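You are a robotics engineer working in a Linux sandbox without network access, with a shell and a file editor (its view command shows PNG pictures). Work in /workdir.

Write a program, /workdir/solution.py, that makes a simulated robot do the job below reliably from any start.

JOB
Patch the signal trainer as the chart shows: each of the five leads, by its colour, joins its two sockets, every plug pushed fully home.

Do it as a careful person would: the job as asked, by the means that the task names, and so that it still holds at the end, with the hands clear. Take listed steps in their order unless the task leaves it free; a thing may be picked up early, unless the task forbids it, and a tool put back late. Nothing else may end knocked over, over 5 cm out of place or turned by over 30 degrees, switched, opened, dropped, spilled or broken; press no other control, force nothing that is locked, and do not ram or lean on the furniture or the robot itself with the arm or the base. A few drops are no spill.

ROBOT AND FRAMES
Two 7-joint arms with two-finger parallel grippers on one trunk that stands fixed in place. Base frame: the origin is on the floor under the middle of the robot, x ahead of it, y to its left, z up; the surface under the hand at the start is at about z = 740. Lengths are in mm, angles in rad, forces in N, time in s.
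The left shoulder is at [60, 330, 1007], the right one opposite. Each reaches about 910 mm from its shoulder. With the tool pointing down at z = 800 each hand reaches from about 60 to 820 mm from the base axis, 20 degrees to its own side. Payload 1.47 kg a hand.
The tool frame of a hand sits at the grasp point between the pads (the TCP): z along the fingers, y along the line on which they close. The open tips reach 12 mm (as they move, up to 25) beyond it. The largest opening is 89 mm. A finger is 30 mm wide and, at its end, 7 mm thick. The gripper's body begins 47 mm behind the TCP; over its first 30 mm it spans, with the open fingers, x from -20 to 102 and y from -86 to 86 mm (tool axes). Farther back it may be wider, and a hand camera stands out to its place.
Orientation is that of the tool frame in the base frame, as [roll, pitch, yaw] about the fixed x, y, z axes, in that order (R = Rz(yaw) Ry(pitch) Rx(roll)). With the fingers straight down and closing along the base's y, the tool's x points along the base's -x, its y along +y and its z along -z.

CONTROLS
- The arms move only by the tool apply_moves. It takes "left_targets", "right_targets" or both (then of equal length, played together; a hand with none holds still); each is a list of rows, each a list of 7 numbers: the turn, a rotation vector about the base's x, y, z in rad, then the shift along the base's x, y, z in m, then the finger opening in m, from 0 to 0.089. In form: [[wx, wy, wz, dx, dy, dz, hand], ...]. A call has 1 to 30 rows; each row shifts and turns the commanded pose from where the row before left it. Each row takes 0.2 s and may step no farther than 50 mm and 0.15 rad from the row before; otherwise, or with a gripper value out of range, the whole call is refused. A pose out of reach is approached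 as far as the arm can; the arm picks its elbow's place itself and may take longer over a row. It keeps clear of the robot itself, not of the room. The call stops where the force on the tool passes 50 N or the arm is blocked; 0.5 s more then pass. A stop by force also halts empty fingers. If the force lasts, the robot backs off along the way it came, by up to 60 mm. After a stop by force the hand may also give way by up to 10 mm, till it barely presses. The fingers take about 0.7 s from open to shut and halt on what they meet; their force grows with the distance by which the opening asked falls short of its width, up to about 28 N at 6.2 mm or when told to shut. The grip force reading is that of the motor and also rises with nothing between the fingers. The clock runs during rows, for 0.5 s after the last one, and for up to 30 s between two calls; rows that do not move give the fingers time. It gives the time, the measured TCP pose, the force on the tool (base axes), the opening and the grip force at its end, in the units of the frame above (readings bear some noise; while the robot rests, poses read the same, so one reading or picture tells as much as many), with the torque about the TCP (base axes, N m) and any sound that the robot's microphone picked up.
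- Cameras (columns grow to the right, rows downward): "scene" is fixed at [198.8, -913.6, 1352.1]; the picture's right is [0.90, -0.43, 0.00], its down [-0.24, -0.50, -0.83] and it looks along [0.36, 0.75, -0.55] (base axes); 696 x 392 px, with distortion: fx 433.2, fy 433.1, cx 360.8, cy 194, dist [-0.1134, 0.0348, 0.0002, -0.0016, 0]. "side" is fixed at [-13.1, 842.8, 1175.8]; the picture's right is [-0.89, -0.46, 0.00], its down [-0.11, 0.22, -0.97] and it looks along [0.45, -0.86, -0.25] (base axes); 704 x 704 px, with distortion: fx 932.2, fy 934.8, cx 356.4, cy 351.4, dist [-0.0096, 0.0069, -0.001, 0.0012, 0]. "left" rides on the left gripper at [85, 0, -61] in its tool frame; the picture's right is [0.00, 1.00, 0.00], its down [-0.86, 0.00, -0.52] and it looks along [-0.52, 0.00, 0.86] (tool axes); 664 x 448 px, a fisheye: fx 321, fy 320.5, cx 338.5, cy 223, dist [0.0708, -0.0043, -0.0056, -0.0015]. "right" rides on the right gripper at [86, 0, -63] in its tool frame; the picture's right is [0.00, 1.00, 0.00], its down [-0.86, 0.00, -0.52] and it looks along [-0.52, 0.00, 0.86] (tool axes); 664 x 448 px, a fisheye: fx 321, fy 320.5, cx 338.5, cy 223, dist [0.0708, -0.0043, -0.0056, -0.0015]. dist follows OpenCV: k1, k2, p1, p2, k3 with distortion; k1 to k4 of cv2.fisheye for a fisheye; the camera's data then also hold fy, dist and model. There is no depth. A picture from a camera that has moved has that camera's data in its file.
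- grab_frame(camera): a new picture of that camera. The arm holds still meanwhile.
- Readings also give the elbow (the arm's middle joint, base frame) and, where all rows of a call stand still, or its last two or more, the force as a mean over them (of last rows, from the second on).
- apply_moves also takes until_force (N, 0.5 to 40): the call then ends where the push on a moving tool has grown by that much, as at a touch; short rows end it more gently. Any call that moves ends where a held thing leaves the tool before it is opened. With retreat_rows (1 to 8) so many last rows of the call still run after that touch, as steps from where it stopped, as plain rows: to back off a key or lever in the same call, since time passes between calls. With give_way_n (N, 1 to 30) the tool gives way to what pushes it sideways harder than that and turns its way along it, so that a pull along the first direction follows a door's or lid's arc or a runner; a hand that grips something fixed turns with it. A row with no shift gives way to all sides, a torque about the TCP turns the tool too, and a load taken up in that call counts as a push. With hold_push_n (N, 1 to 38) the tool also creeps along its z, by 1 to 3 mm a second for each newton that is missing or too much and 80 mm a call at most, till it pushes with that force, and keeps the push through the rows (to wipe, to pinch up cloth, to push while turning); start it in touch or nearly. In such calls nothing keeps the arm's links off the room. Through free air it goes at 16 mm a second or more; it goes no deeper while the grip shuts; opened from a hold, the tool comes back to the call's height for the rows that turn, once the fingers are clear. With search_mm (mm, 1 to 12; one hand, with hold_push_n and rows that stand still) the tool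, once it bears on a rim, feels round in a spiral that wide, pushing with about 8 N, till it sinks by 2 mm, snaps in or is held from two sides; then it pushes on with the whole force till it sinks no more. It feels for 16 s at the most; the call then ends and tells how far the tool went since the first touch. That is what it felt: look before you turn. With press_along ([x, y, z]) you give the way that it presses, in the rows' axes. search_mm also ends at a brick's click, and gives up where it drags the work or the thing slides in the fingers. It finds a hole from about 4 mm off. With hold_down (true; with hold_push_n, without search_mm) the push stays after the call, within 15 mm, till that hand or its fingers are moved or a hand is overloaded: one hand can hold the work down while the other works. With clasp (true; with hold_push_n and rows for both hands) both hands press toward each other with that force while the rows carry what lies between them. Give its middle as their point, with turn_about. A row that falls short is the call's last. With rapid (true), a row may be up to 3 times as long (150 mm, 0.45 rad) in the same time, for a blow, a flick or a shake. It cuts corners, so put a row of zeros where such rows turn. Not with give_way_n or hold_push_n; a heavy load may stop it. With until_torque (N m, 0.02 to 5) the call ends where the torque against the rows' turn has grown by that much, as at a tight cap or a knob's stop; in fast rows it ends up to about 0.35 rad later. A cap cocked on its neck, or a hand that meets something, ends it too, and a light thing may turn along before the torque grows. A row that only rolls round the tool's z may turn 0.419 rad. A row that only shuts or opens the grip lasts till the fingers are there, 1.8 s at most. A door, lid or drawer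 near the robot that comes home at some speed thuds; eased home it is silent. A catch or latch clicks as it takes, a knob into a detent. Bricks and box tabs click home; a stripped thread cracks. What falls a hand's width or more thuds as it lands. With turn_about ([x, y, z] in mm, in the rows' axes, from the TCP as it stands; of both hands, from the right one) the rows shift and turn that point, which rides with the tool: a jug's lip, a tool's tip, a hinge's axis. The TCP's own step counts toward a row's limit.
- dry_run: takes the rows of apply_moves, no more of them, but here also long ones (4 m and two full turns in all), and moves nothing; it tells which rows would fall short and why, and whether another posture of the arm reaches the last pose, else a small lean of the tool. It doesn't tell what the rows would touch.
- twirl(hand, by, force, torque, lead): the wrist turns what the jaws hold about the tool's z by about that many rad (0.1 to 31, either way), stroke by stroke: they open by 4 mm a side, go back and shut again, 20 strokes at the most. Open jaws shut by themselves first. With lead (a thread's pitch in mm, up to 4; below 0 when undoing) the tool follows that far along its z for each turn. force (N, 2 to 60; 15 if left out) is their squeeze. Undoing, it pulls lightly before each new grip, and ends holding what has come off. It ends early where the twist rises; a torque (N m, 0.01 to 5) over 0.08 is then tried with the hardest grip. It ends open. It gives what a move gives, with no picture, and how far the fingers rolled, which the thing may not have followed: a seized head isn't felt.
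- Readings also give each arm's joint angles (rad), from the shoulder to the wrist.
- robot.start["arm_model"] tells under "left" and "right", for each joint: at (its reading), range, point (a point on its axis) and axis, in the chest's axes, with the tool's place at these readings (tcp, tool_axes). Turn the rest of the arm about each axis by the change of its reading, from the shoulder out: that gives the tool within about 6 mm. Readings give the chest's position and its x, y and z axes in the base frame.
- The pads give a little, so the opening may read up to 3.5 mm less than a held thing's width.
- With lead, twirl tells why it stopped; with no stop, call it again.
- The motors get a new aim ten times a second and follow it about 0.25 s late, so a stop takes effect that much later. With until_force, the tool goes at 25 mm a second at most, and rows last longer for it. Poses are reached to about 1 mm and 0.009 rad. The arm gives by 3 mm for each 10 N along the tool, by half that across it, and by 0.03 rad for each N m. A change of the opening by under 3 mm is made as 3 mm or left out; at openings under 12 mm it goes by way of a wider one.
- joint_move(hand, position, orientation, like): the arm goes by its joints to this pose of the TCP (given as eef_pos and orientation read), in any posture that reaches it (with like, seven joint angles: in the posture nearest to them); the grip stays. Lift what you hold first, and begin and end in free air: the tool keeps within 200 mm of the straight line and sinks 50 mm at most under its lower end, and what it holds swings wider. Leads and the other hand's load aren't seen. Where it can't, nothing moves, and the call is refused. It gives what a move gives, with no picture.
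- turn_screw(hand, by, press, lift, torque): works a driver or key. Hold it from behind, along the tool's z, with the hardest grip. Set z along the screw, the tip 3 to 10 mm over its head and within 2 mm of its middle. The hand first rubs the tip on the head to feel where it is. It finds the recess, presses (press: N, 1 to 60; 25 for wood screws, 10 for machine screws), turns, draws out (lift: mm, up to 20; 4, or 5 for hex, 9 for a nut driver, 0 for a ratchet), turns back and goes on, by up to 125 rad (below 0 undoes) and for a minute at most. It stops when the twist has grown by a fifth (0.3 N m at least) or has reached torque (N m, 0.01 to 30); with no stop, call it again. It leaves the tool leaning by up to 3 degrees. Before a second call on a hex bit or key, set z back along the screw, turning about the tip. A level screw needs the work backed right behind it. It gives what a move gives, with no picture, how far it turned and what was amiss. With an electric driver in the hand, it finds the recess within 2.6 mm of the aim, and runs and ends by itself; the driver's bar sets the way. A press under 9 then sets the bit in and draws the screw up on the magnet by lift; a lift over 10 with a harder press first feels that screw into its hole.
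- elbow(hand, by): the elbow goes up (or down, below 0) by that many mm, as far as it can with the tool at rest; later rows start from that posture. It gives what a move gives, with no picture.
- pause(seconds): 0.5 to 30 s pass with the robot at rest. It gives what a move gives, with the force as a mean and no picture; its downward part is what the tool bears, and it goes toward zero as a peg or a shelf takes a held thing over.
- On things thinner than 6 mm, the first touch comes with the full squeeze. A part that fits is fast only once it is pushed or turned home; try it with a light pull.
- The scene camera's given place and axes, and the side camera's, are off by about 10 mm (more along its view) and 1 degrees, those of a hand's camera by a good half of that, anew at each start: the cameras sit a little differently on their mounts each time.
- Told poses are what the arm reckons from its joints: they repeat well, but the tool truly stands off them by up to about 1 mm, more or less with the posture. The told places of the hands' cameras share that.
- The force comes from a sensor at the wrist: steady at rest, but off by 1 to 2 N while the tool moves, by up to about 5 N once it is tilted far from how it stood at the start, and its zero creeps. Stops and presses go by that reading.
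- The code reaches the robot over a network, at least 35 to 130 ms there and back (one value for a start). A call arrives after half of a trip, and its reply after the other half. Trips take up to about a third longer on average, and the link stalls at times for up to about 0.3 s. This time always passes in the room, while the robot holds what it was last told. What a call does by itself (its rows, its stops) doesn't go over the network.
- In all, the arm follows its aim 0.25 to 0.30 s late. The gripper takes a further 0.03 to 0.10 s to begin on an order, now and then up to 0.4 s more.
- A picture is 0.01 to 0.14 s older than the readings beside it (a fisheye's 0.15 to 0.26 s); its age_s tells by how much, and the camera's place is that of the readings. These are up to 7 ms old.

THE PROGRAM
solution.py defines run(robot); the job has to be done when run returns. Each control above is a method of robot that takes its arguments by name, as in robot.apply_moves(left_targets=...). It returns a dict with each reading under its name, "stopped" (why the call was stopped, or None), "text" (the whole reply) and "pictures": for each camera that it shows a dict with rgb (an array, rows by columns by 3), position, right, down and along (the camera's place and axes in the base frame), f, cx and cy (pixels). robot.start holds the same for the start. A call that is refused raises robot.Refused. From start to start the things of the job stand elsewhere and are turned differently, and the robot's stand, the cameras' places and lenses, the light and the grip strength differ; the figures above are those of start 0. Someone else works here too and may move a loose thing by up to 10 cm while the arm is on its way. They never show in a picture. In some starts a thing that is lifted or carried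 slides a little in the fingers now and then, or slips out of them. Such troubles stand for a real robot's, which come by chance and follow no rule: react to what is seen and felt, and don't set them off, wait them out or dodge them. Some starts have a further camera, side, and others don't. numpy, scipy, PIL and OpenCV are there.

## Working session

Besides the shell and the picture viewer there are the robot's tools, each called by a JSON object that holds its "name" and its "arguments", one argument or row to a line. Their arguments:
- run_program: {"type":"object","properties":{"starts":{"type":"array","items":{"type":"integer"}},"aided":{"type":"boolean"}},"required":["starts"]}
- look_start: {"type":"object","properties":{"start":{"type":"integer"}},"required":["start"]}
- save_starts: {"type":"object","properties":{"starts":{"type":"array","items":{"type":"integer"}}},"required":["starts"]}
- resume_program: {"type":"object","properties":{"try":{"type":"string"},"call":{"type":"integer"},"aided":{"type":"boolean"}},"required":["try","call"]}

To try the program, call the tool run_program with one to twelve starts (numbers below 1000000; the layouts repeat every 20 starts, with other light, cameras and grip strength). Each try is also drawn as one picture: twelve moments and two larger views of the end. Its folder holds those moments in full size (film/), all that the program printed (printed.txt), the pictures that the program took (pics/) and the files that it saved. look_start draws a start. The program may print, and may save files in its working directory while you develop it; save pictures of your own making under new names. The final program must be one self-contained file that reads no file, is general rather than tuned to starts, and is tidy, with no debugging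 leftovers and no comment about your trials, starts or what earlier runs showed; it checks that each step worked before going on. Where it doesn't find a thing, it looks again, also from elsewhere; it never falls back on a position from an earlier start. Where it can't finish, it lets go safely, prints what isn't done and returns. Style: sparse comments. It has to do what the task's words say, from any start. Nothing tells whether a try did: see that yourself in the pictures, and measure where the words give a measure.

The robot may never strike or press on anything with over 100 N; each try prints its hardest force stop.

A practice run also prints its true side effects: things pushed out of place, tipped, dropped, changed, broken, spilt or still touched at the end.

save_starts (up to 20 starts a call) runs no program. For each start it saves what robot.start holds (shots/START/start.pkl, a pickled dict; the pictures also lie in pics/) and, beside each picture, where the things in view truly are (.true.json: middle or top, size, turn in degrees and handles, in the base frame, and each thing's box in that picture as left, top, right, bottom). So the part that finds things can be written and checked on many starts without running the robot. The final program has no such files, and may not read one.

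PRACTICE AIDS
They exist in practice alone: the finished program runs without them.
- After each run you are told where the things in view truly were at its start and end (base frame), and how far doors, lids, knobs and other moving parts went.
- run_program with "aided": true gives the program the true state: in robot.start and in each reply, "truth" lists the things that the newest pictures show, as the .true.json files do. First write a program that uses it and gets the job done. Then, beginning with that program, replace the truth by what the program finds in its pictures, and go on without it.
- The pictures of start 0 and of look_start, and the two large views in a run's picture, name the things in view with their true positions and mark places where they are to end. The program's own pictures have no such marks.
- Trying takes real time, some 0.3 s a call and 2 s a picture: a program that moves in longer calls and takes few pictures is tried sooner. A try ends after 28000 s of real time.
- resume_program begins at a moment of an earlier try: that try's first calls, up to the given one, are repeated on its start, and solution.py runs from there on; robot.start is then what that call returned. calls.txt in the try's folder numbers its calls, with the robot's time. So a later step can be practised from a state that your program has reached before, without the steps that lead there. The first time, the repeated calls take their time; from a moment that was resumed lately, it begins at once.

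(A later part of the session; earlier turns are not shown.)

```bash
cd /workdir/runs; for d in 013_* 015_* 022_* 025_* 028_*; do grep -H -B3 "< take.*turn=-\?\(80\|90\|100\)," $d/log.txt | cut -c1-175 | sed 's/log.txt. *//; s/J \[[^]]*\]//' ; done | grep -v "n1 \|^--"; cd ../dev; python3 lg.py 3 0.8 - 028_start279:27,28,29,33,37,40,98,99,100
```

```text
013_start100/#51 t94 r n8 [ 532.8 -155.9  769.7] F [0.3 0.  1.3] w 54.3  {'until_force': 2.5} 
013_start100/#52 t96 r n3 [ 533.6 -154.9  773.6] F [-0.5  0.1  5.5] w 30.0   
013_start100/< take = True Grip(sq=False,turn=-80,lean=0,w=54,z=769.6,held=[-15.7   0.   25. ]) 
013_start103/> take  Grip(sq=False,turn=-90,lean=0,w=54,z=769.6,held=None)
013_start103/#46 t73 r n3 [635.7 -31.6 885.4] F [-0.3 -0.1 -0.1] w 54.3   
013_start103/#47 t77 r n4 [635.2 -31.3 803.8] F [-0.9 -0.6  1.2] w 54.3  {'until_force': 6} stopped in row 3 (right hand): the force on the tool
013_start103/< take = False Grip(sq=False,turn=-90,lean=0,w=54,z=769.6,held=None) 
013_start103/> take  Grip(sq=False,turn=-90,lean=0,w=54,z=769.6,held=None)
013_start103/#54 t87 r n3 [634.6 -30.8 885.6] F [-0.1  0.1  0. ] w 54.3   
013_start103/#55 t92 r n4 [635.5 -31.3 803.5] F [-0.7 -0.9  0.8] w 54.3  {'until_force': 6} stopped in row 3 (right hand): the force on the tool
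013_start103/< take = False Grip(sq=False,turn=-90,lean=0,w=54,z=769.6,held=None) 
013_start103/> take  Grip(sq=False,turn=-90,lean=0,w=54,z=769.6,held=None)
013_start103/#62 t102 r n3 [635.3 -31.7 884.8] F [-0.1 -0.1  0.1] w 54.3   
013_start103/#63 t106 r n4 [635.7 -31.5 803.5] F [-0.7 -0.6  0.6] w 54.3  {'until_force': 6} stopped in row 3 (right hand): the force on the too
013_start103/< take = False Grip(sq=False,turn=-90,lean=0,w=54,z=769.6,held=None) 
013_start103/> take  Grip(sq=False,turn=-90,lean=0,w=54,z=769.6,held=None)
013_start103/#70 t116 r n3 [635.5 -30.7 884.9] F [-0.1  0.1 -0.1] w 54.3   
013_start103/#71 t120 r n4 [635.  -30.7 803.5] F [-1.  -0.6  0.9] w 54.3  {'until_force': 6} stopped in row 3 (right hand): the force on the too
013_start103/< take = False Grip(sq=False,turn=-90,lean=0,w=54,z=769.6,held=None) 
013_start103/> take  Grip(sq=False,turn=-90,lean=0,w=54,z=769.6,held=None)
013_start103/#327 t551 r n3 [634.6 -31.2 885.4] F [-0.1 -0.3  0. ] w 54.3   
013_start103/#328 t555 r n4 [635.6 -31.3 803.6] F [-0.3 -0.1  0.4] w 54.3  {'until_force': 6} stopped in row 3 (right hand): the force on the to
013_start103/< take = False Grip(sq=False,turn=-90,lean=0,w=54,z=769.6,held=None) 
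013_start103/> take  Grip(sq=False,turn=-90,lean=0,w=54,z=769.6,held=None)
013_start103/#335 t565 r n3 [635.2 -31.1 884.7] F [ 0.1 -0.1  0.1] w 54.3   
013_start103/#336 t569 r n4 [636.2 -30.8 803.6] F [-0.7 -0.8  0.9] w 54.3  {'until_force': 6} stopped in row 3 (right hand): the force on the to
013_start103/< take = False Grip(sq=False,turn=-90,lean=0,w=54,z=769.6,held=None) 
013_start103/> take  Grip(sq=False,turn=-90,lean=0,w=54,z=769.6,held=None)
013_start103/#343 t579 r n3 [636.2 -31.5 884.9] F [0.1 0.  0.2] w 54.3   
013_start103/#344 t583 r n4 [635.8 -31.2 803.5] F [-0.7 -0.6  1.1] w 54.3  {'until_force': 6} stopped in row 3 (right hand): the force on the to
013_start103/< take = False Grip(sq=False,turn=-90,lean=0,w=54,z=769.6,held=None) 
013_start103/> take  Grip(sq=False,turn=-90,lean=0,w=54,z=769.6,held=None)
013_start103/#351 t592 r n3 [635.8 -30.6 885.8] F [ 0.1 -0.3  0.2] w 54.3   
013_start103/#352 t597 r n4 [635.7 -31.3 803.9] F [-1.2 -0.4  1. ] w 54.3  {'until_force': 6} stopped in row 3 (right hand): the force on the to
013_start103/< take = False Grip(sq=False,turn=-90,lean=0,w=54,z=769.6,held=None) 
013_start103/> take  Grip(sq=False,turn=-90,lean=0,w=54,z=769.6,held=None)
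013_start103/#359 t606 r n3 [635.  -30.7 884.8] F [-0.   0.4  0.2] w 54.3   
013_start103/#360 t610 r n4 [635.1 -30.7 803.5] F [-1.  -1.   1.1] w 54.3  {'until_force': 6} stopped in row 3 (right hand): the force on the to
013_start103/< take = False Grip(sq=False,turn=-90,lean=0,w=54,z=769.6,held=None) 
013_start103/> take  Grip(sq=False,turn=-90,lean=0,w=54,z=769.6,held=None)
013_start103/#367 t620 r n3 [635.1 -31.  885.3] F [ 0.1 -0.   0.2] w 54.3   
013_start103/#368 t624 r n4 [635.8 -31.1 803.6] F [-1.8 -1.1  2.4] w 54.3  {'until_force': 6} stopped in row 3 (right hand): the force on the to
013_start103/< take = False Grip(sq=False,turn=-90,lean=0,w=54,z=769.6,held=None) 
013_start103/> take  Grip(sq=False,turn=-90,lean=0,w=54,z=769.6,held=None)
013_start103/#375 t634 r n3 [635.2 -31.2 884.9] F [ 0.2 -0.   0.1] w 54.3   
013_start103/#376 t638 r n4 [634.7 -30.6 803.5] F [-1.2 -0.9  1.5] w 54.3  {'until_force': 6} stopped in row 3 (right hand): the force on the to
013_start103/< take = False Grip(sq=False,turn=-90,lean=0,w=54,z=769.6,held=None) 
013_start103/> take  Grip(sq=False,turn=-90,lean=0,w=54,z=769.6,held=None)
013_start103/#383 t648 r n3 [635.5 -31.5 884.6] F [ 0.3 -0.1  0.1] w 54.3   
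013_start103/#384 t652 r n4 [635.3 -31.2 803.9] F [-0.5 -0.7  1.2] w 54.3  {'until_force': 6} stopped in row 3 (right hand): the force on the to
013_start103/< take = False Grip(sq=False,turn=-90,lean=0,w=54,z=769.6,held=None) 
013_start103/> take  Grip(sq=False,turn=-90,lean=0,w=54,z=769.6,held=None)
013_start103/#391 t662 r n3 [635.3 -30.7 884.9] F [ 0.2 -0.1  0.3] w 54.3   
013_start103/#392 t666 r n4 [634.9 -30.3 803.6] F [-0.4 -0.6  1.2] w 54.3  {'until_force': 6} stopped in row 3 (right hand): the force on the to
013_start103/< take = False Grip(sq=False,turn=-90,lean=0,w=54,z=769.6,held=None) 
013_start103/> take  Grip(sq=False,turn=-90,lean=0,w=54,z=769.6,held=None)
013_start103/#399 t675 r n3 [635.6 -31.3 885.4] F [0.2 0.2 0.1] w 54.3   
013_start103/#400 t680 r n4 [635.8 -31.2 803.9] F [0.5 0.2 0.2] w 54.3  {'until_force': 6} stopped in row 3 (right hand): the force on the tool 
013_start103/< take = False Grip(sq=False,turn=-90,lean=0,w=54,z=769.6,held=None) 
013_start103/> take  Grip(sq=False,turn=-90,lean=0,w=54,z=769.6,held=None)
013_start103/#407 t689 r n3 [635.4 -31.3 885.1] F [0.5 0.  0.1] w 54.3   
013_start103/#408 t694 r n4 [634.6 -30.7 803.6] F [-0.1  0.6  1.1] w 54.3  {'until_force': 6} stopped in row 3 (right hand): the force on the to
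013_start103/< take = False Grip(sq=False,turn=-90,lean=0,w=54,z=769.6,held=None) 
013_start103/> take  Grip(sq=False,turn=-90,lean=0,w=54,z=769.6,held=None)
013_start103/#415 t703 r n3 [635.2 -32.4 885. ] F [0.1 0.2 0.3] w 54.3   
013_start103/#416 t707 r n4 [634.8 -31.3 803.7] F [-0.9 -1.1  1.3] w 54.3  {'until_force': 6} stopped in row 3 (right hand): the force on the to
013_start103/< take = False Grip(sq=False,turn=-90,lean=0,w=54,z=769.6,held=None) 
013_start103/> take  Grip(sq=False,turn=-90,lean=0,w=54,z=769.6,held=None)
013_start103/#423 t717 r n3 [634.8 -30.3 885.1] F [0.4 0.  0.3] w 54.3   
013_start103/#424 t721 r n4 [635.2 -30.5 803.5] F [-1.1 -0.5  1.7] w 54.3  {'until_force': 6} stopped in row 3 (right hand): the force on the to
013_start103/< take = False Grip(sq=False,turn=-90,lean=0,w=54,z=769.6,held=None) 
013_start103/> take  Grip(sq=False,turn=-90,lean=0,w=54,z=769.6,held=None)
013_start103/#431 t730 r n3 [635.7 -31.1 885.5] F [ 0.5 -0.2  0.2] w 54.3   
013_start103/#432 t735 r n4 [635.  -31.8 803.5] F [-0.1 -0.8  1. ] w 54.3  {'until_force': 6} stopped in row 3 (right hand): the force on the to
013_start103/< take = False Grip(sq=False,turn=-90,lean=0,w=54,z=769.6,held=None) 
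013_start103/> take  Grip(sq=False,turn=-90,lean=0,w=54,z=769.6,held=None)
013_start103/#439 t744 r n3 [635.5 -31.6 885.7] F [ 0.3 -0.3  0.3] w 54.3   
013_start103/#440 t749 r n4 [634.8 -31.4 803.8] F [ 0.4 -0.7  0.9] w 54.3  {'until_force': 6} stopped in row 3 (right hand): the force on the to
013_start103/< take = False Grip(sq=False,turn=-90,lean=0,w=54,z=769.6,held=None) 
013_start103/> take  Grip(sq=False,turn=-90,lean=0,w=54,z=769.6,held=None)
013_start103/#447 t758 r n3 [635.8 -30.9 884.8] F [ 0.2 -0.3  0.4] w 54.3   
013_start103/#448 t762 r n4 [635.2 -31.  803.9] F [-0.7 -1.   1.4] w 54.3  {'until_force': 6} stopped in row 3 (right hand): the force on the to
013_start103/< take = False Grip(sq=False,turn=-90,lean=0,w=54,z=769.6,held=None) 
013_start103/> take  Grip(sq=False,turn=-90,lean=0,w=54,z=769.6,held=None)
013_start103/#455 t772 r n3 [634.8 -31.6 885.3] F [ 0.2 -0.2  0.3] w 54.3   
013_start103/#456 t776 r n4 [635.1 -30.5 803.6] F [ 0.  -0.7  1.1] w 54.3  {'until_force': 6} stopped in row 3 (right hand): the force on the to
013_start103/< take = False Grip(sq=False,turn=-90,lean=0,w=54,z=769.6,held=None) 
013_start107/#50 t89 r n8 [ 546.2 -396.5  771. ] F [0.  0.5 1.2] w 54.2  {'until_force': 2.5} stopped in row 8 (right hand): the force on the to
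013_start107/#51 t90 r n2 [ 546.1 -396.4  771.2] F [0.1 0.3 0.4] w 54.2   
013_start107/#52 t92 r n3 [ 546.7 -398.5  776.1] F [-0.9 -1.3  5.5] w 27.3   
013_start107/< take = True Grip(sq=False,turn=80,lean=0,w=54,z=769.6,held=[-0.4 -0.  27.5]) 
013_start112/#70 t127 r n8 [573.3 -42.3 769. ] F [-0.8  0.   0.9] w 54.4  {'until_force': 2.5} 
013_start112/#71 t128 r n3 [573.6 -41.6 769.6] F [-2.4  0.3  1. ] w 39.2   
013_start112/< take = True Grip(sq=False,turn=-80,lean=0,w=54,z=769.6,held=[-17.1   0.   21. ]) 
015_start200/#51 t86 r n8 [ 505.6 -105.   771.4] F [-0.3  0.2  1.2] w 54.3  {'until_force': 2.5} stopped in row 8 (right hand): the force on the
015_start200/#52 t87 r n2 [ 505.8 -105.   772.2] F [-0.2  0.2  0.4] w 54.3   
015_start200/#53 t89 r n3 [ 506.8 -103.3  776.1] F [-0.3  1.2  5.5] w 26.1   
015_start200/< take = True Grip(sq=False,turn=-90,lean=0,w=54,z=769.6,held=[ 0.7  0.  27.5]) 
015_start203/#48 t77 r n8 [627.5 -26.4 769.6] F [-1.  -0.1  0.8] w 54.5  {'until_force': 2.5} 
015_start203/#49 t78 r n3 [628.8 -24.7 774.1] F [-1.1  0.5  5.1] w 28.8   
015_start203/< take = True Grip(sq=False,turn=-80,lean=0,w=54,z=769.6,held=[-16.8   0.   25.6]) 
022_start226/#22 t35 r n8 [ 532.8 -382.   771.1] F [-0.2  0.   0.8] w 54.0  {'until_force': 2.5} stopped in row 8 (right hand): the force on the
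022_start226/#23 t36 r n2 [ 532.8 -381.9  771.9] F [-0.1  0.  -0.1] w 54.0   
022_start226/#24 t38 r n3 [ 534.5 -383.1  775.7] F [-1.2 -1.4  5.6] w 25.9   
022_start226/< take = True Grip(sq=False,turn=90,lean=0,w=54,z=769.6,held=[ 2.2 -0.  27.1]) 
022_start230/#56 t99 r n8 [495.  -55.9 771.2] F [-0.3  0.1  1.2] w 54.5  {'until_force': 2.5} stopped in row 8 (right hand): the force on the to
022_start230/#57 t100 r n2 [495.1 -56.1 772. ] F [-0.1  0.5  0. ] w 54.5   
022_start230/#58 t101 r n3 [495.8 -54.4 776.3] F [-0.1  1.2  4.6] w 26.0   
022_start230/< take = True Grip(sq=False,turn=-90,lean=0,w=54,z=769.6,held=[ 0.3  0.  27.7]) 
025_start240/#55 t95 r n8 [ 505.3 -104.3  770.5] F [-0.1 -0.4  0.8] w 54.3  {'until_force': 2.5} stopped in row 8 (right hand): the force on the
025_start240/#56 t96 r n2 [ 505.4 -104.6  771.7] F [ 0.1 -0.1 -0.1] w 54.3   
025_start240/#57 t97 r n3 [ 506.3 -102.9  775.5] F [-0.7  0.9  5.5] w 26.0   
025_start240/< take = True Grip(sq=False,turn=-90,lean=0,w=54,z=769.6,held=[-0.4  0.  26.9]) 
025_start243/#55 t94 r n4 [629.8 -27.9 785.6] F [-0.2  0.   0.1] w 54.5  {'until_force': 6} 
025_start243/#57 t96 r n8 [629.7 -28.4 784.2] F [-1.5  0.6 -0.8] w 54.5  {'until_force': 2.5} stopped in row 3 (right hand): the force on the to
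025_start243/< take = False Grip(sq=False,turn=-80,lean=0,w=54,z=769.6,held=None) 
025_start243/#78 t146 r n8 [580.9 -95.3 770.8] F [ 0.  -0.1  0.9] w 54.0  {'until_force': 2.5} stopped in row 8 (right hand): the force on the t
025_start243/#79 t148 r n2 [580.9 -95.2 771.8] F [0.  0.1 0. ] w 54.0   
025_start243/#80 t150 r n3 [582.3 -93.6 775.8] F [-0.7  1.3  4.8] w 27.2   
025_start243/< take = True Grip(sq=False,turn=-90,lean=0,w=54,z=769.6,held=[ 0.4  0.  27.2]) 
028_start260/#54 t97 r n8 [ 508.  -103.3  770.4] F [-0.1 -0.2  2.3] w 54.3  {'until_force': 2.5} 
028_start260/#55 t98 r n3 [ 508.6 -101.2  775.1] F [-0.2  1.4  5.5] w 26.2   stops so far: 1, the hardest at 50 N | stopped in row 2 (right hand
028_start260/< take = True Grip(sq=False,turn=-90,lean=0,w=54,z=769.6,held=[ 1.   0.  26.5]) 
028_start263/#62 t103 r n8 [629.2 -26.2 773.4] F [ 0.2  0.5 -0.7] w 54.4  {'until_force': 2.5} stopped in row 7 (right hand): the force on the t
028_start263/#63 t104 r n2 [629.3 -26.6 774.5] F [-1.5  1.7 -1.1] w 54.4   
028_start263/#64 t106 r n3 [629.8 -26.7 776.3] F [-2.7  0.6  1.6] w 27.5   
028_start263/< take = True Grip(sq=False,turn=-80,lean=0,w=54,z=769.6,held=[-12.5   0.   27.8]) 
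028_start266/#24 t37 r n8 [ 533.5 -382.2  771.2] F [-0.1  0.1  1. ] w 53.8  {'until_force': 2.5} stopped in row 8 (right hand): the force on the
028_start266/#25 t38 r n2 [ 533.4 -382.   772. ] F [0.2 0.1 0.2] w 53.8   
028_start266/#26 t40 r n3 [ 534.8 -383.   776.1] F [-1.  -1.   5.9] w 26.1   
028_start266/< take = True Grip(sq=False,turn=90,lean=0,w=54,z=769.6,held=[ 2.1 -0.  27.5]) 
028_start271/#136 t252 r n8 [667.   31.2 771.1] F [ 0.4 -0.3  0.9] w 54.3  {'until_force': 2.5} stopped in row 8 (right hand): the force on the 
028_start271/#137 t253 r n2 [666.8  31.4 772. ] F [0.  0.1 0.2] w 54.3   
028_start271/#138 t255 r n3 [667.8  32.6 776.4] F [-0.1  0.6  4.2] w 25.9   
028_start271/< take = True Grip(sq=False,turn=-90,lean=0,w=54,z=769.6,held=[ 0.9  0.  27.8]) 
```

View /workdir/view/a.png

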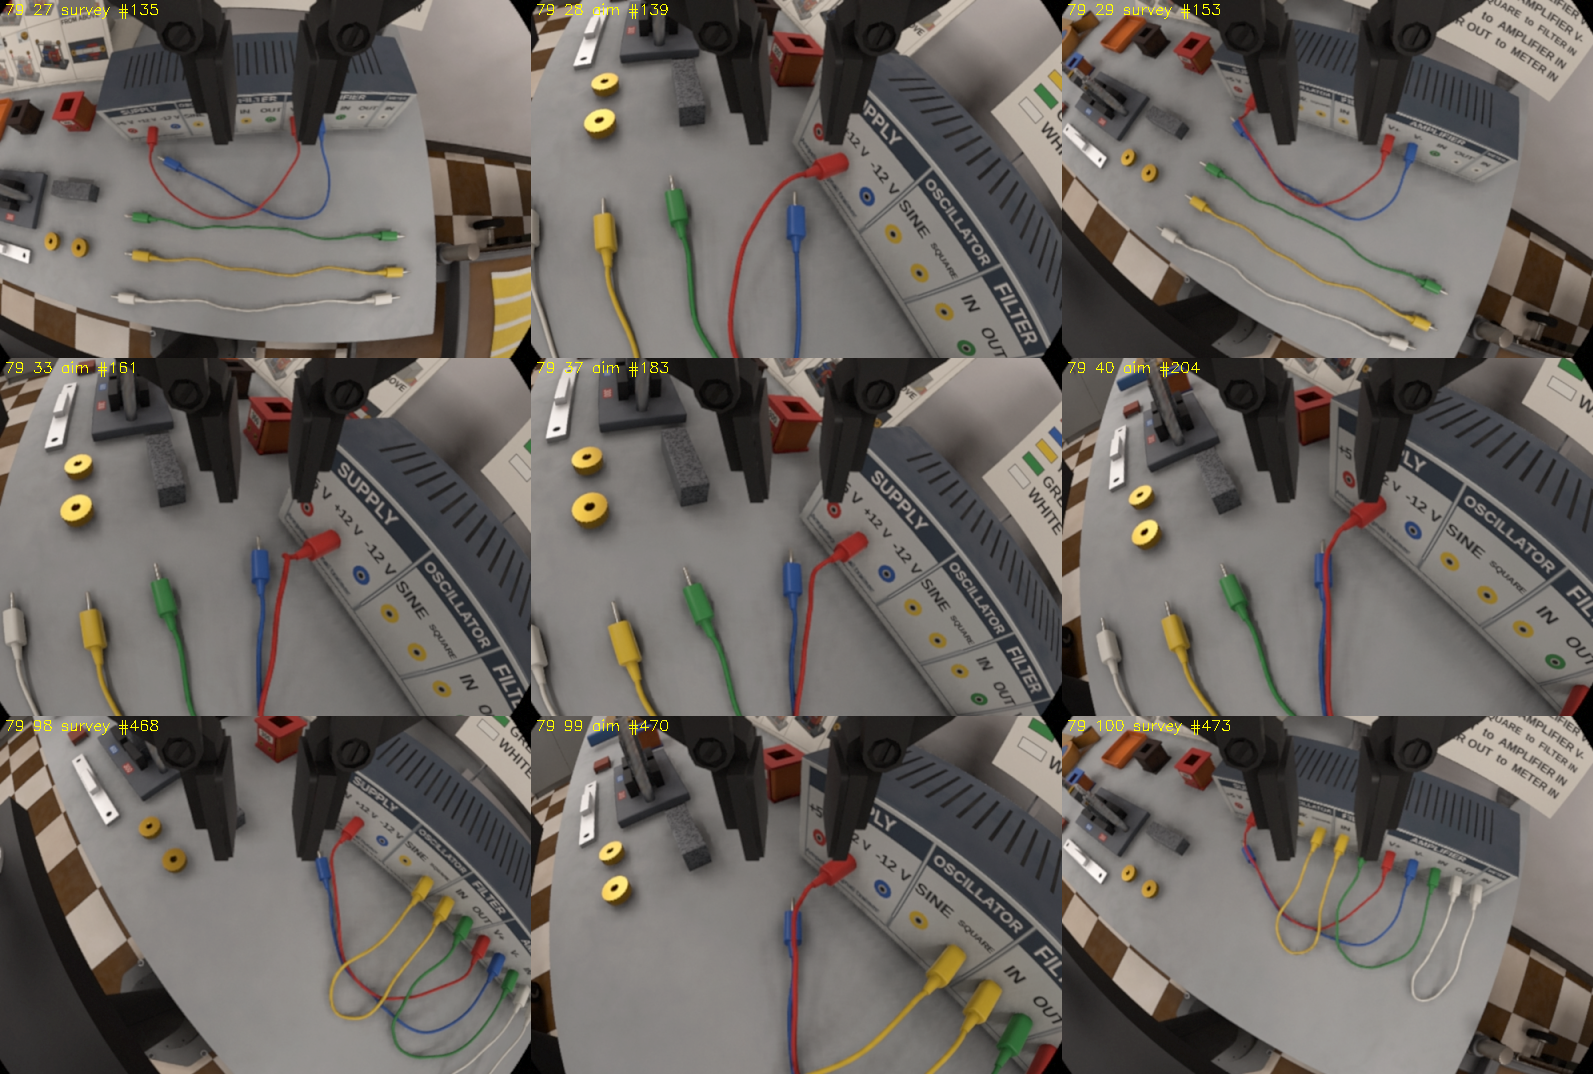

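```bash
cd /workdir/runs; awk '/PIC 27 /,/PIC 41 /' 028_start279/log.txt | cut -c1-215 | sed 's/J \[[^]]*\]//; s/the force on the tool changed.*/TOUCH/; s/(right hand)//; s/; the commanded.*//' | grep -v "survey\|track_panel\|choose"; grep -o "track_panel.*" 025_start259/log.txt | sed 's/= \[[^]]*\]//' | awk 'NR<22' | cut -c12-60 | paste - - -
```

```text
   #136 t251 r n0 [ 455.4 -219.  1040. ] F [ 0.2 -0.1 -0.5] w 24.4  {'hand': 'right'} 
 > patch_one  blue[518.5 -73.  747. ]@67/0.94 2
   > aim  blue[518.5 -73.  747. ]@67/0.94
     < plan = Grip(sq=False,turn=0,lean=16,w=22,z=770.1,held=None)  
     #137 t258 r n30 [ 470.9 -107.4  926. ] F [-0.3  0.1  0.2] w 21.1   
     #138 t261 r n13 [476.2 -66.1 884.2] F [-0.2  0.1  0.7] w 21.1   
     #139 PIC 28 aim
     < plan = Grip(sq=False,turn=0,lean=16,w=22,z=770.1,held=None)  
   < aim = [blue[518.9 -71.6 747. ]@67/0.98, Grip(sq=False,turn=0,lean=16,w=22,z=770.1,held=None)]  
   > take  Grip(sq=False,turn=0,lean=16,w=22,z=770.1,held=None)
     #140 t263 r n3 [477.4 -67.2 885.5] F [-0.1  0.   0.6] w 21.1   
     #141 t268 r n4 [507.1 -72.2 785.1] F [-0.6  0.5  1. ] w 21.5  {'until_force': 6} 
     #142 t268 r n1 [507.4 -71.5 786.1] F [-0.3  0.1  0.4] w 21.5   
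     #143 t271 r n8 [510.9 -71.7 770.8] F [-0.7  1.3  2.5] w 21.5  {'until_force': 2.5} 
     #144 t273 r n3 [511.3 -72.1 772.7] F [-1.8 -0.2  6.3] w 14.8   
   < take = True Grip(sq=False,turn=0,lean=16,w=22,z=770.1,held=[-1.6  0.  26.6]) 
   #145 t276 r n2 [494.6 -69.4 825.2] F [ 0.3  1.2 -1.4] w 14.4  {'until_force': 6} 
   #146 t277 r n2 [494.7 -69.4 826.1] F [-0.8  0.4  0.5] w 3.0  {'until_force': 6} stopped in row 1 : TOUCH
   #147 t278 r n2 [493.5 -69.4 828. ] F [ 1.6  1.  -2.5] w 3.0  {'until_force': 6} stopped in row 1 : TOUCH
   #148 t279 r n2 [500.8 -63.  819.4] F [-2.   0.2  3.7] w 3.0   
   #149 t280 r n2 [496.9 -64.  829.4] F [ 1.3  0.1 -1.8] w 3.0  {'until_force': 6} stopped in row 1 : TOUCH
   #150 t282 r n3 [497.2 -63.3 830.2] F [-0.2  0.4  0.5] w 23.7   
   #151 t283 r n2 [480.9 -61.3 885.1] F [-0.2  0.   0.9] w 23.7   
 < patch_one = None  
   #152 t286 r n11 [ 455.6 -218.8 1039.9] F [-0.1 -0.7  0.2] w 23.7   
   #154 t288 r n7 [410.3 -52.6 959.8] F [-0.1  0.1  0. ] w 23.7   
   #156 t292 r n11 [ 452.4 -390.5  960.2] F [ 0.  -0.6 -0.2] w 23.7   
   #158 t295 r n8 [ 321.5 -236.3  939.7] F [-0.1  0.1  0.1] w 23.7   
 > patch_one  blue[508.9 -44.2 747. ]@65/0.59 2
   > aim  blue[508.9 -44.2 747. ]@65/0.59
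     < plan = Grip(sq=False,turn=0,lean=13,w=22,z=769.3,held=None)  
     #160 t298 r n10 [477.5 -42.4 885.6] F [0.3 0.9 0.4] w 20.7   
     #161 PIC 33 aim
     < plan = Grip(sq=False,turn=0,lean=16,w=22,z=770.1,held=None)  
     #162 t300 r n3 [470.  -29.1 885.2] F [0.2 0.5 0.7] w 20.7   
     #163 PIC 34 aim
     < plan = Grip(sq=False,turn=0,lean=16,w=22,z=770.1,held=None)  
   < aim = [blue[511.6 -33.  747. ]@68/0.95, Grip(sq=False,turn=0,lean=16,w=22,z=770.1,held=None)]  
   > take  Grip(sq=False,turn=0,lean=16,w=22,z=770.1,held=None)
     #164 t301 r n3 [470.5 -29.2 884.8] F [0.1 0.3 0.6] w 20.7   
     #165 t306 r n4 [497.1 -32.8 795.6] F [-2.3 -0.1  2.7] w 20.7  {'until_force': 6} stopped in row 3 : TOUCH
   < take = False Grip(sq=False,turn=0,lean=16,w=22,z=770.1,held=None) 
   #166 t307 r n3 [496.7 -32.8 794.8] F [-2.1  0.1  2.5] w 20.4   
   #167 t308 r n3 [470.7 -29.2 884.7] F [0.  0.4 0.6] w 20.7   
   > drag  [blue[490.2 -83.  747. ]@60/0.00, blue[485.8 -92.  747. ]@64/0.00, blue[ 481.4 -101.   747. ]@64/0.00, blue[ 477. -110.  747.]@64/0.00, blue[ 472.6 -119.   747. ]@64/0.00] -60 
     > take  Grip(sq=True,turn=0,lean=4,w=24.0,z=766.2,held=None)
       #168 t310 r n6 [485.8 -91.9 885.3] F [-0.3  0.  -0.1] w 23.7   
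       #169 t315 r n4 [488.4 -85.3 782.3] F [0.1 0.2 0.2] w 23.7  {'until_force': 6} 
       #170 t316 r n1 [489.5 -85.1 782.3] F [0.  0.3 0.4] w 23.7   
       #171 t318 r n8 [489.7 -84.5 766.2] F [0.1 0.4 0. ] w 23.7  {'until_force': 2.5} stopped in row 8 : TOUCH
       #172 t319 r n2 [489.5 -84.6 767.1] F [ 0.   0.2 -0.4] w 23.7   
       #173 t321 r n3 [489.5 -84.7 767. ] F [-0.   0.1 -0.4] w 3.3   
     < take = False Grip(sq=True,turn=0,lean=4,w=24.0,z=766.2,held=[-0.4  0.  20.1]) 
     #174 t322 r n1 [489.7 -85.3 791.8] F [-0.2  0.1 -0.9] w 3.3   
     #175 t323 r n3 [479.9 -93.  792.4] F [ 0.5  0.9 -0.7] w 3.3  {'until_force': 4} stopped in row 1 : TOUCH
     #176 t325 r n3 [479.8 -93.1 792.4] F [-0.   0.1 -0.2] w 24.1   
     #177 t326 r n3 [477.4 -99.1 885.4] F [-0.5  0.2  0.3] w 24.1   
   < drag = True  
 < patch_one = None  
   #178 t329 r n9 [ 455.9 -218.7 1038.9] F [-0.1 -0.3  0.1] w 24.1   
   #180 t331 r n7 [409.3 -52.7 960.6] F [0.2 0.1 0. ] w 24.1   
 > patch_one  blue[508.1 -45.7 747. ]@59/0.83 2
   > aim  blue[508.1 -45.7 747. ]@59/0.83
     < plan = Grip(sq=False,turn=0,lean=20,w=22,z=770.8,held=None)  
     #182 t334 r n7 [459.1 -30.9 884.5] F [0.6 0.5 0.9] w 21.1   
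     #183 PIC 37 aim
     < plan = Grip(sq=False,turn=0,lean=20,w=22,z=770.8,held=None)  
   < aim = [blue[508.4 -44.5 747. ]@61/0.96, Grip(sq=False,turn=0,lean=20,w=22,z=770.8,held=None)]  
   > take  Grip(sq=False,turn=0,lean=20,w=22,z=770.8,held=None)
     #184 t336 r n3 [458.2 -30.9 885.5] F [0.1 0.1 0.9] w 21.1   
     #185 t341 r n4 [492.6 -40.5 792.5] F [-2.6 -0.3  4.5] w 20.7  {'until_force': 6} stopped in row 4 : TOUCH
   < take = False Grip(sq=False,turn=0,lean=20,w=22,z=770.8,held=None) 
   #186 t342 r n3 [492.6 -40.5 792.6] F [-2.6 -0.3  4.3] w 20.7   
   #187 t343 r n3 [460.4 -31.2 884. ] F [0.  0.3 0.7] w 21.1   
   > drag  [blue[482.  -92.1 747. ]@54/0.00, blue[ 476.6 -100.5  747. ]@58/0.00, blue[ 471.8 -109.3  747. ]@61/0.00, blue[ 466.5 -117.8  747. ]@58/0.00, blue[ 461.7 -126.5  747. ]@61/0.00] -60 
     > take  Grip(sq=True,turn=0,lean=4,w=24.0,z=766.2,held=None)
       #188 t345 r n6 [ 460.6 -125.8  885.3] F [-0.1 -0.3  0. ] w 24.1   
       #189 t350 r n4 [ 465.6 -119.8  781.5] F [-0.1  0.2  0.3] w 24.1  {'until_force': 6} 
       #190 t351 r n1 [ 464.7 -119.7  782.5] F [-0.1  0.1 -0.4] w 24.1   
       #191 t353 r n8 [ 466.4 -118.4  766.4] F [0.1 0.2 0.1] w 24.1  {'until_force': 2.5} stopped in row 8 : TOUCH
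       #192 t354 r n2 [ 466.2 -118.5  767.2] F [-0.2  0.1 -0.1] w 24.1   
       #193 t356 r n3 [ 466.2 -118.5  767.2] F [-0.2  0.1 -0.2] w 2.2   
     < take = False Grip(sq=True,turn=0,lean=4,w=24.0,z=766.2,held=[ 0.6  0.  20.2]) 
     #194 t357 r n1 [ 466.3 -118.2  792.4] F [-0.7 -0.3  0.2] w 2.2   
     #195 t358 r n3 [ 460.6 -127.4  793.2] F [ 0.9  1.8 -0.4] w 2.2  {'until_force': 4} stopped in row 1 : TOUCH
     #196 t360 r n3 [ 460.4 -128.   791.7] F [-0.4  0.5 -0.2] w 24.4   
     #197 t361 r n3 [ 456.1 -133.4  884.8] F [-0.3 -0.2 -0.4] w 24.4   
   < drag = True  
 < patch_one = None  
   #198 t363 r n9 [ 455.9 -217.7 1040.9] F [-0.5 -0.   0.4] w 24.4   
   #200 t366 r n0 [ 455.7 -217.9 1040.4] F [-0.2  0.   0. ] w 24.4  {'hand': 'right'} 
   #201 t368 r n7 [409.1 -52.3 960.2] F [ 0.   0.5 -0.4] w 24.4   
 > patch_one  blue[502.7 -56.5 747. ]@58/0.94 2
   > aim  blue[502.7 -56.5 747. ]@58/0.94
     < plan = Grip(sq=True,turn=0,lean=4,w=24,z=769.8,held=None)  
     #203 t371 r n6 [494.  -72.3 885.4] F [ 0.4  0.2 -0.2] w 24.4   
     #204 PIC 40 aim
   < aim = [None, None]  
   #205 t372 r n3 [494.  -72.3 885.4] F [-0.4  0.1  0. ] w 24.4   
 < patch_one = None  
   #206 t374 r n9 [ 455.9 -217.4 1039.9] F [-0.8 -0.4  0.1] w 24.4   
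  [ 579.1 -201.8  785.4] 7.64  	  [ 578.  -201.2  785.4] 7.80  	  [ 577.8 -201.4  785.4] 7.75  
  [ 578.3 -201.7  785.4] 7.74  	  [ 579.1 -202.1  785.4] 7.68  	  [ 580.7 -201.7  785.4] 7.62  
  [ 580.4 -202.   785.4] 7.44  	  [ 580.2 -201.3  785.4] 7.28  	  [ 579.6 -201.5  785.4] 7.60  
  [ 580.3 -202.1  785.4] 7.69  	  [ 578.1 -201.2  785.4] 7.75  	  [ 577.9 -201.4  785.4] 7.75  
  [ 578.4 -201.8  785.4] 7.72  	  [ 579.3 -201.8  785.4] 7.65  	  [ 579.2 -201.5  785.4] 7.57  
  [ 579.5 -201.5  785.4] 7.60  	  [ 532.3 -198.9  785.4] 10.42  	  [ 532.6 -197.5  785.4] 10.42  
  [ 531.9 -197.4  785.4] 10.56  	  [ 531.7 -197.7  785.4] 10.69  	  [ 532.3 -197.7  785.4] 10.54  
```

```bash
cd /workdir/runs; awk '/PIC 26 /,/PIC 33 /' 025_start259/log.txt | cut -c1-215 | sed 's/J \[[^]]*\]//; s/the force on the tool changed.*/TOUCH/; s/(right hand)//; s/; the commanded.*//' | grep -v "survey\|choose"; cd ../dev; python3 lg.py 3 0.75 - 025_start259:26,27,28,29,30,31
```

```text
   < track_panel = [0, 2, 6, 9, 10, 11, 3, 5] [ 579.3 -201.8  785.4] 7.65  
 > patch_one  blue[519.7 -66.9 747. ]@68/0.93 2
   > aim  blue[519.7 -66.9 747. ]@68/0.93
     < plan = Grip(sq=False,turn=0,lean=20,w=22,z=770.2,held=None)  
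     #133 t244 r n30 [466.4 -93.1 923.4] F [ 0.4 -0.3  0.5] w 21.2   
     #134 t247 r n12 [470.7 -51.4 884.2] F [0.2 0.1 0.7] w 21.2   
     #135 PIC 27 aim
     < plan = Grip(sq=False,turn=0,lean=20,w=22,z=770.2,held=None)  
   < aim = [blue[519.2 -67.6 747. ]@68/0.97, Grip(sq=False,turn=0,lean=20,w=22,z=770.2,held=None)]  
   > take  Grip(sq=False,turn=0,lean=20,w=22,z=770.2,held=None)
     #136 t248 r n3 [471.8 -50.2 885.6] F [0.3 0.  0.7] w 21.2   
     #137 t253 r n4 [505.3 -64.2 784.6] F [0.  0.1 1.1] w 21.2  {'until_force': 6} 
     #138 t254 r n1 [504.9 -64.2 785.8] F [-0.1  0.2  0.8] w 21.6   
     #139 t256 r n8 [510.9 -66.5 770.8] F [-0.1  0.3  0.8] w 21.2  {'until_force': 2.5} 
     #140 t258 r n3 [510.8 -66.6 771. ] F [ 0.  -0.   1.1] w 15.2   
   < take = True Grip(sq=False,turn=0,lean=20,w=22,z=770.2,held=[-2.3  0.  25. ]) 
   #141 t260 r n2 [496.  -61.3 810.6] F [-1.3 -0.9 -0.6] w 15.2  {'until_force': 6} stopped in row 2 : TOUCH
   #142 t262 r n1 [490.9 -58.1 830.9] F [ 0.2 -0.3 -0.1] w 15.2  {'until_force': 6} 
   #143 t265 r n2 [495.5 -91.5 884.7] F [ 0.4  0.5 -1. ] w 15.2  {'until_force': 6} 
   > set_down  Grip(sq=False,turn=0,lean=20,w=22,z=770.2,held=[-2.3  0.  25. ])
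     < free_spot = blue[471.2 -11.6 747. ]@98/0.00  
     #144 t267 r n9 [486.9 -66.9 883.5] F [ 0.9 -2.5 -0.5] w 15.2  {'until_force': 6} stopped in row 4 : TOUCH
     #145 t269 r n7 [485.9 -64.7 883.1] F [ 1.4 -3.9 -1. ] w 15.2  {'until_force': 6} stopped in row 2 : TOUCH
     #146 t270 r n2 [490.6 -75.8 881.1] F [0.3 0.3 0.8] w 15.2   
     #147 t272 r n6 [486.4 -64.6 880.7] F [ 1.1 -2.9 -0.4] w 15.2  {'until_force': 6} stopped in row 2 : TOUCH
     #148 t272 r n2 [492.2 -76.6 880.2] F [0.3 0.4 0.9] w 14.8   
     #149 t274 r n6 [479.5 -66.  880.3] F [ 1.5 -2.5 -0.7] w 14.8  {'until_force': 6} stopped in row 4 : TOUCH
     #150 t276 r n4 [478.5 -64.9 880.2] F [ 1.5 -3.8 -1.1] w 14.8  {'until_force': 6} stopped in row 2 : TOUCH
     #151 t277 r n2 [484.2 -76.3 877.8] F [0.3 0.2 0.8] w 14.8   
     #152 t278 r n3 [478.6 -65.6 879.9] F [ 1.1 -2.8 -0.8] w 14.8  {'until_force': 6} stopped in row 1 : TOUCH
     #153 t279 r n2 [483.7 -77.7 877.2] F [0.4 0.1 0.8] w 14.8   
     #154 t283 r n3 [500.8 -66.5 810.4] F [ 1.7 -1.1  2.8] w 14.8  {'until_force': 6} stopped in row 3 : TOUCH
     #155 t284 r n2 [506.5 -70.1 821.2] F [0.6 0.3 0.7] w 14.8   
     #156 t286 r n19 [506.3 -70.  813.5] F [ 0.1 -0.2  1.5] w 14.8  {'until_force': 2.5} stopped in row 5 : TOUCH
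   < set_down = None  
   #157 t287 r n3 [507.3 -70.1 813.4] F [ 0.2 -0.   1. ] w 24.1   
   #158 t288 r n2 [483.6 -60.4 885.6] F [0.1 0.  0.7] w 24.1   
 < patch_one = None  
   #159 t291 r n11 [ 455.1 -219.3 1040.2] F [0.2 0.1 1.1] w 24.1   
   #161 t294 r n0 [ 455.4 -219.2 1039.8] F [0.2 0.2 1. ] w 24.1  {'hand': 'right'} 
   < track_panel = [0, 4, 7, 8, 9, 10, 11, 5, 6] [ 579.2 -201.5  785.4] 7.57  
 > patch_one  blue[523.  -67.5 747. ]@47/0.88 2
   > aim  blue[523.  -67.5 747. ]@47/0.88
     < plan = None  
     #162 t297 r n8 [517.1 -73.2 885.1] F [0.8 0.5 0.5] w 24.1   
     #163 PIC 29 aim
     < plan = None  
   < aim = [blue[523.2 -68.6 747. ]@47/0.98, None]  
   #164 t298 r n3 [517.1 -73.4 885.2] F [0.2 0.  0.7] w 24.1   
   > drag  [blue[ 485.7 -108.2  747. ]@43/0.00, blue[ 478.9 -115.6  747. ]@47/0.00, blue[ 472.1 -122.9  747. ]@47/0.00, blue[ 465.3 -130.3  747. ]@47/0.00, blue[ 459.5 -138.5  747. ]@55/0.00, blue[ 453.8 -146.6  747
     > take  Grip(sq=True,turn=0,lean=0,w=24.0,z=765.4,held=None)
       #165 t300 r n5 [ 450.1 -156.   884.9] F [ 0.1 -0.1  0.5] w 24.1   
       #166 t305 r n4 [ 450.  -155.3  781.6] F [0.6 0.2 0.8] w 24.1  {'until_force': 6} 
       #167 t305 r n1 [ 449.8 -156.3  781.4] F [0.5 0.3 1. ] w 24.1   
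       #168 t308 r n8 [ 450.1 -156.3  768.1] F [0.6 0.3 1.4] w 24.1  {'until_force': 2.5} stopped in row 8 : TOUCH
       #169 t309 r n2 [ 450.  -156.1  769.2] F [0.5 0.2 0.7] w 24.1   
       #170 t310 r n3 [ 450.  -156.1  769.2] F [0.5 0.2 0.7] w 0.0   
     < take = False Grip(sq=True,turn=0,lean=0,w=24.0,z=765.4,held=[-0.2  0.  22.2]) 
     #171 t312 r n3 [ 450.  -156.1  769.2] F [0.5 0.2 0.7] w 24.1   
     #172 t313 r n3 [ 449.1 -156.2  884.9] F [0.2 0.2 0.5] w 24.1   
   < drag = True  
 < patch_one = None  
   #173 t315 r n9 [ 455.9 -218.4 1040. ] F [ 0.3 -0.   1. ] w 24.1   
   < track_panel = [0, 4, 7, 8, 9, 10, 11, 3, 5, 6] [ 579.5 -201.5  785.4] 7.60  
 > patch_one  blue[523.2 -67.8 747. ]@47/0.91 2
   > aim  blue[523.2 -67.8 747. ]@47/0.91
     < plan = None  
     #175 t318 r n8 [517.7 -72.7 885. ] F [0.9 0.8 0.5] w 24.1   
     #176 PIC 31 aim
     < plan = None  
   < aim = [blue[523.4 -68.2 747. ]@47/0.98, None]  
   #177 t320 r n3 [517.8 -72.7 885.1] F [0.6 0.3 0.9] w 24.1   
   > drag  [blue[ 485.4 -107.3  747. ]@43/0.00, blue[ 478.6 -114.7  747. ]@47/0.00, blue[ 471.8 -122.   747. ]@47/0.00, blue[ 465.5 -129.8  747. ]@51/0.00, blue[ 459.8 -138.   747. ]@55/0.00, blue[ 454.  -146.2  747
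     > take  Grip(sq=True,turn=0,lean=0,w=24.0,z=765.4,held=None)
       #178 t321 r n4 [ 485.5 -107.9  884.3] F [0.3 0.3 0.8] w 24.1   
       #179 t326 r n4 [ 485.8 -108.   782.1] F [0.4 0.2 0.9] w 24.1  {'until_force': 6} 
       #180 t327 r n1 [ 484.9 -106.3  781.1] F [ 0.6 -0.1  0.8] w 24.1   
       #181 t329 r n8 [ 486.1 -107.2  766.2] F [0.4 0.3 1.1] w 24.1  {'until_force': 2.5} 
       #182 t331 r n3 [ 486.  -107.3  766.2] F [0.3 0.2 1.1] w 2.9   
     < take = False Grip(sq=True,turn=0,lean=0,w=24.0,z=765.4,held=[ 0.5  0.  19.2]) 
     #183 t332 r n1 [ 485.9 -107.3  791. ] F [ 0.4 -0.1  0.9] w 2.9   
     #184 t335 r n3 [ 435.5 -147.7  790.9] F [2.8 1.7 0.3] w 2.9  {'until_force': 4} stopped in row 3 : TOUCH
     #185 t337 r n3 [ 439.1 -150.1  791.6] F [ 6.7 -2.2 -0.2] w 22.0   
     #186 t338 r n3 [ 435.9 -150.2  877.4] F [  9.8  -1.6 -11.7] w 22.4   
     #187 t339 r n1 [ 434.6 -148.   891.3] F [0.5 0.2 1. ] w 24.1   
   < drag = True  
 < patch_one = None  
   #188 t341 r n7 [ 455.7 -218.2 1040.5] F [ 0.3 -0.1  1.2] w 24.1   
   < track_panel = [0, 2, 5, 7, 8, 9, 10, 11, 4, 6] [ 532.3 -198.9  785.4] 10.42  
   #190 t344 r n8 [354.5 -58.  959.9] F [0.7 0.7 0.7] w 24.1   
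```

View /workdir/view/a.png

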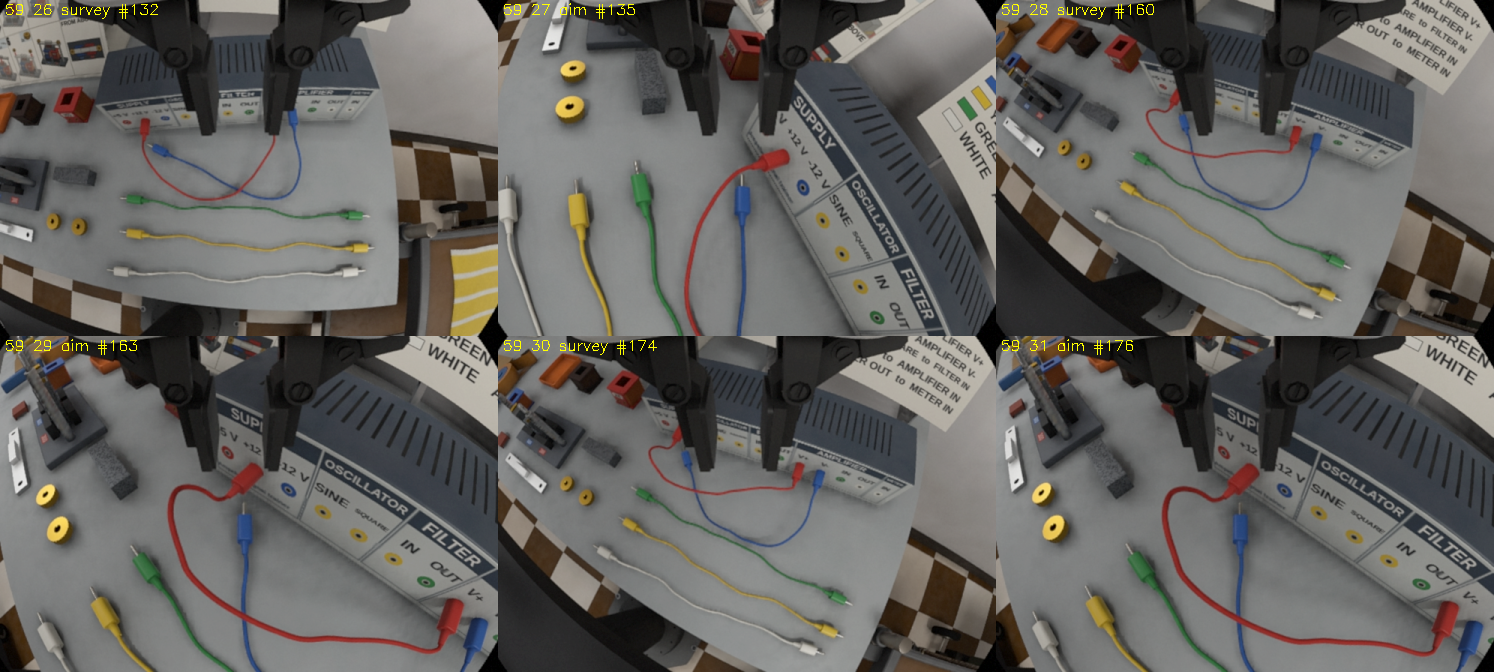

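```bash
cd /workdir/runs; awk '/PIC 26 /,/PIC 32 /' 028_start271/log.txt | cut -c1-190 | sed 's/J \[[^]]*\]//; s/the force on the tool changed.*/TOUCH/; s/(right hand)//; s/; the commanded.*//' | grep  "plan\|free_spot\|patch_one  \|TOUCH\|aim ="; cd ../dev; python3 lg.py 3 0.75 - 028_start271:27,29,31,69,71 028_start266:40
```

```text
 > patch_one  red[667.9  37.5 747. ]@80/0.88 1
     < plan = Grip(sq=False,turn=-90,lean=0,w=54,z=769.6,held=None)  
     < plan = Grip(sq=False,turn=-90,lean=0,w=54,z=769.6,held=None)  
   < aim = [red[668.   37.2 747. ]@80/0.95, Grip(sq=False,turn=-90,lean=0,w=54,z=769.6,held=None)]  
     #136 t252 r n8 [667.   31.2 771.1] F [ 0.4 -0.3  0.9] w 54.3  {'until_force': 2.5} stopped in row 8 : TOUCH
     < free_spot = red[620.   45.2 747. ]@80/0.00  
     #143 t271 r n10 [621.3  45.  776.2] F [0.  0.1 0.1] w 25.9  {'until_force': 2.5} stopped in row 8 : TOUCH
 > patch_one  red[629.1  49.6 747. ]@107/0.88 1
     < plan = Grip(sq=False,turn=180,lean=0,w=24,z=769.9,held=None)  
     < plan = Grip(sq=False,turn=180,lean=0,w=24,z=769.9,held=None)  
   < aim = [red[628.4  46.6 747. ]@104/0.95, Grip(sq=False,turn=180,lean=0,w=24,z=769.9,held=None)]  
     < free_spot = red[596.4  22.6 747. ]@104/0.00  
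     #159 t306 r n10 [597.7  18.9 770.3] F [ 0.2 -0.4  0.5] w 14.3  {'until_force': 2.5} stopped in row 10 : TOUCH
 > patch_one  red[601.7  31.1 747. ]@134/0.88 1
     < plan = Grip(sq=False,turn=180,lean=0,w=24,z=769.9,held=None)  
     < plan = Grip(sq=False,turn=180,lean=0,w=24,z=769.9,held=None)  
   < aim = [red[601.2  26.8 747. ]@126/0.96, Grip(sq=False,turn=180,lean=0,w=24,z=769.9,held=None)]  
     < free_spot = red[577.2   2.8 747. ]@126/0.00  
     #175 t341 r n10 [579.8  -1.  769.5] F [0.2 0.  0.2] w 14.3  {'until_force': 2.5} stopped in row 10 : TOUCH
```

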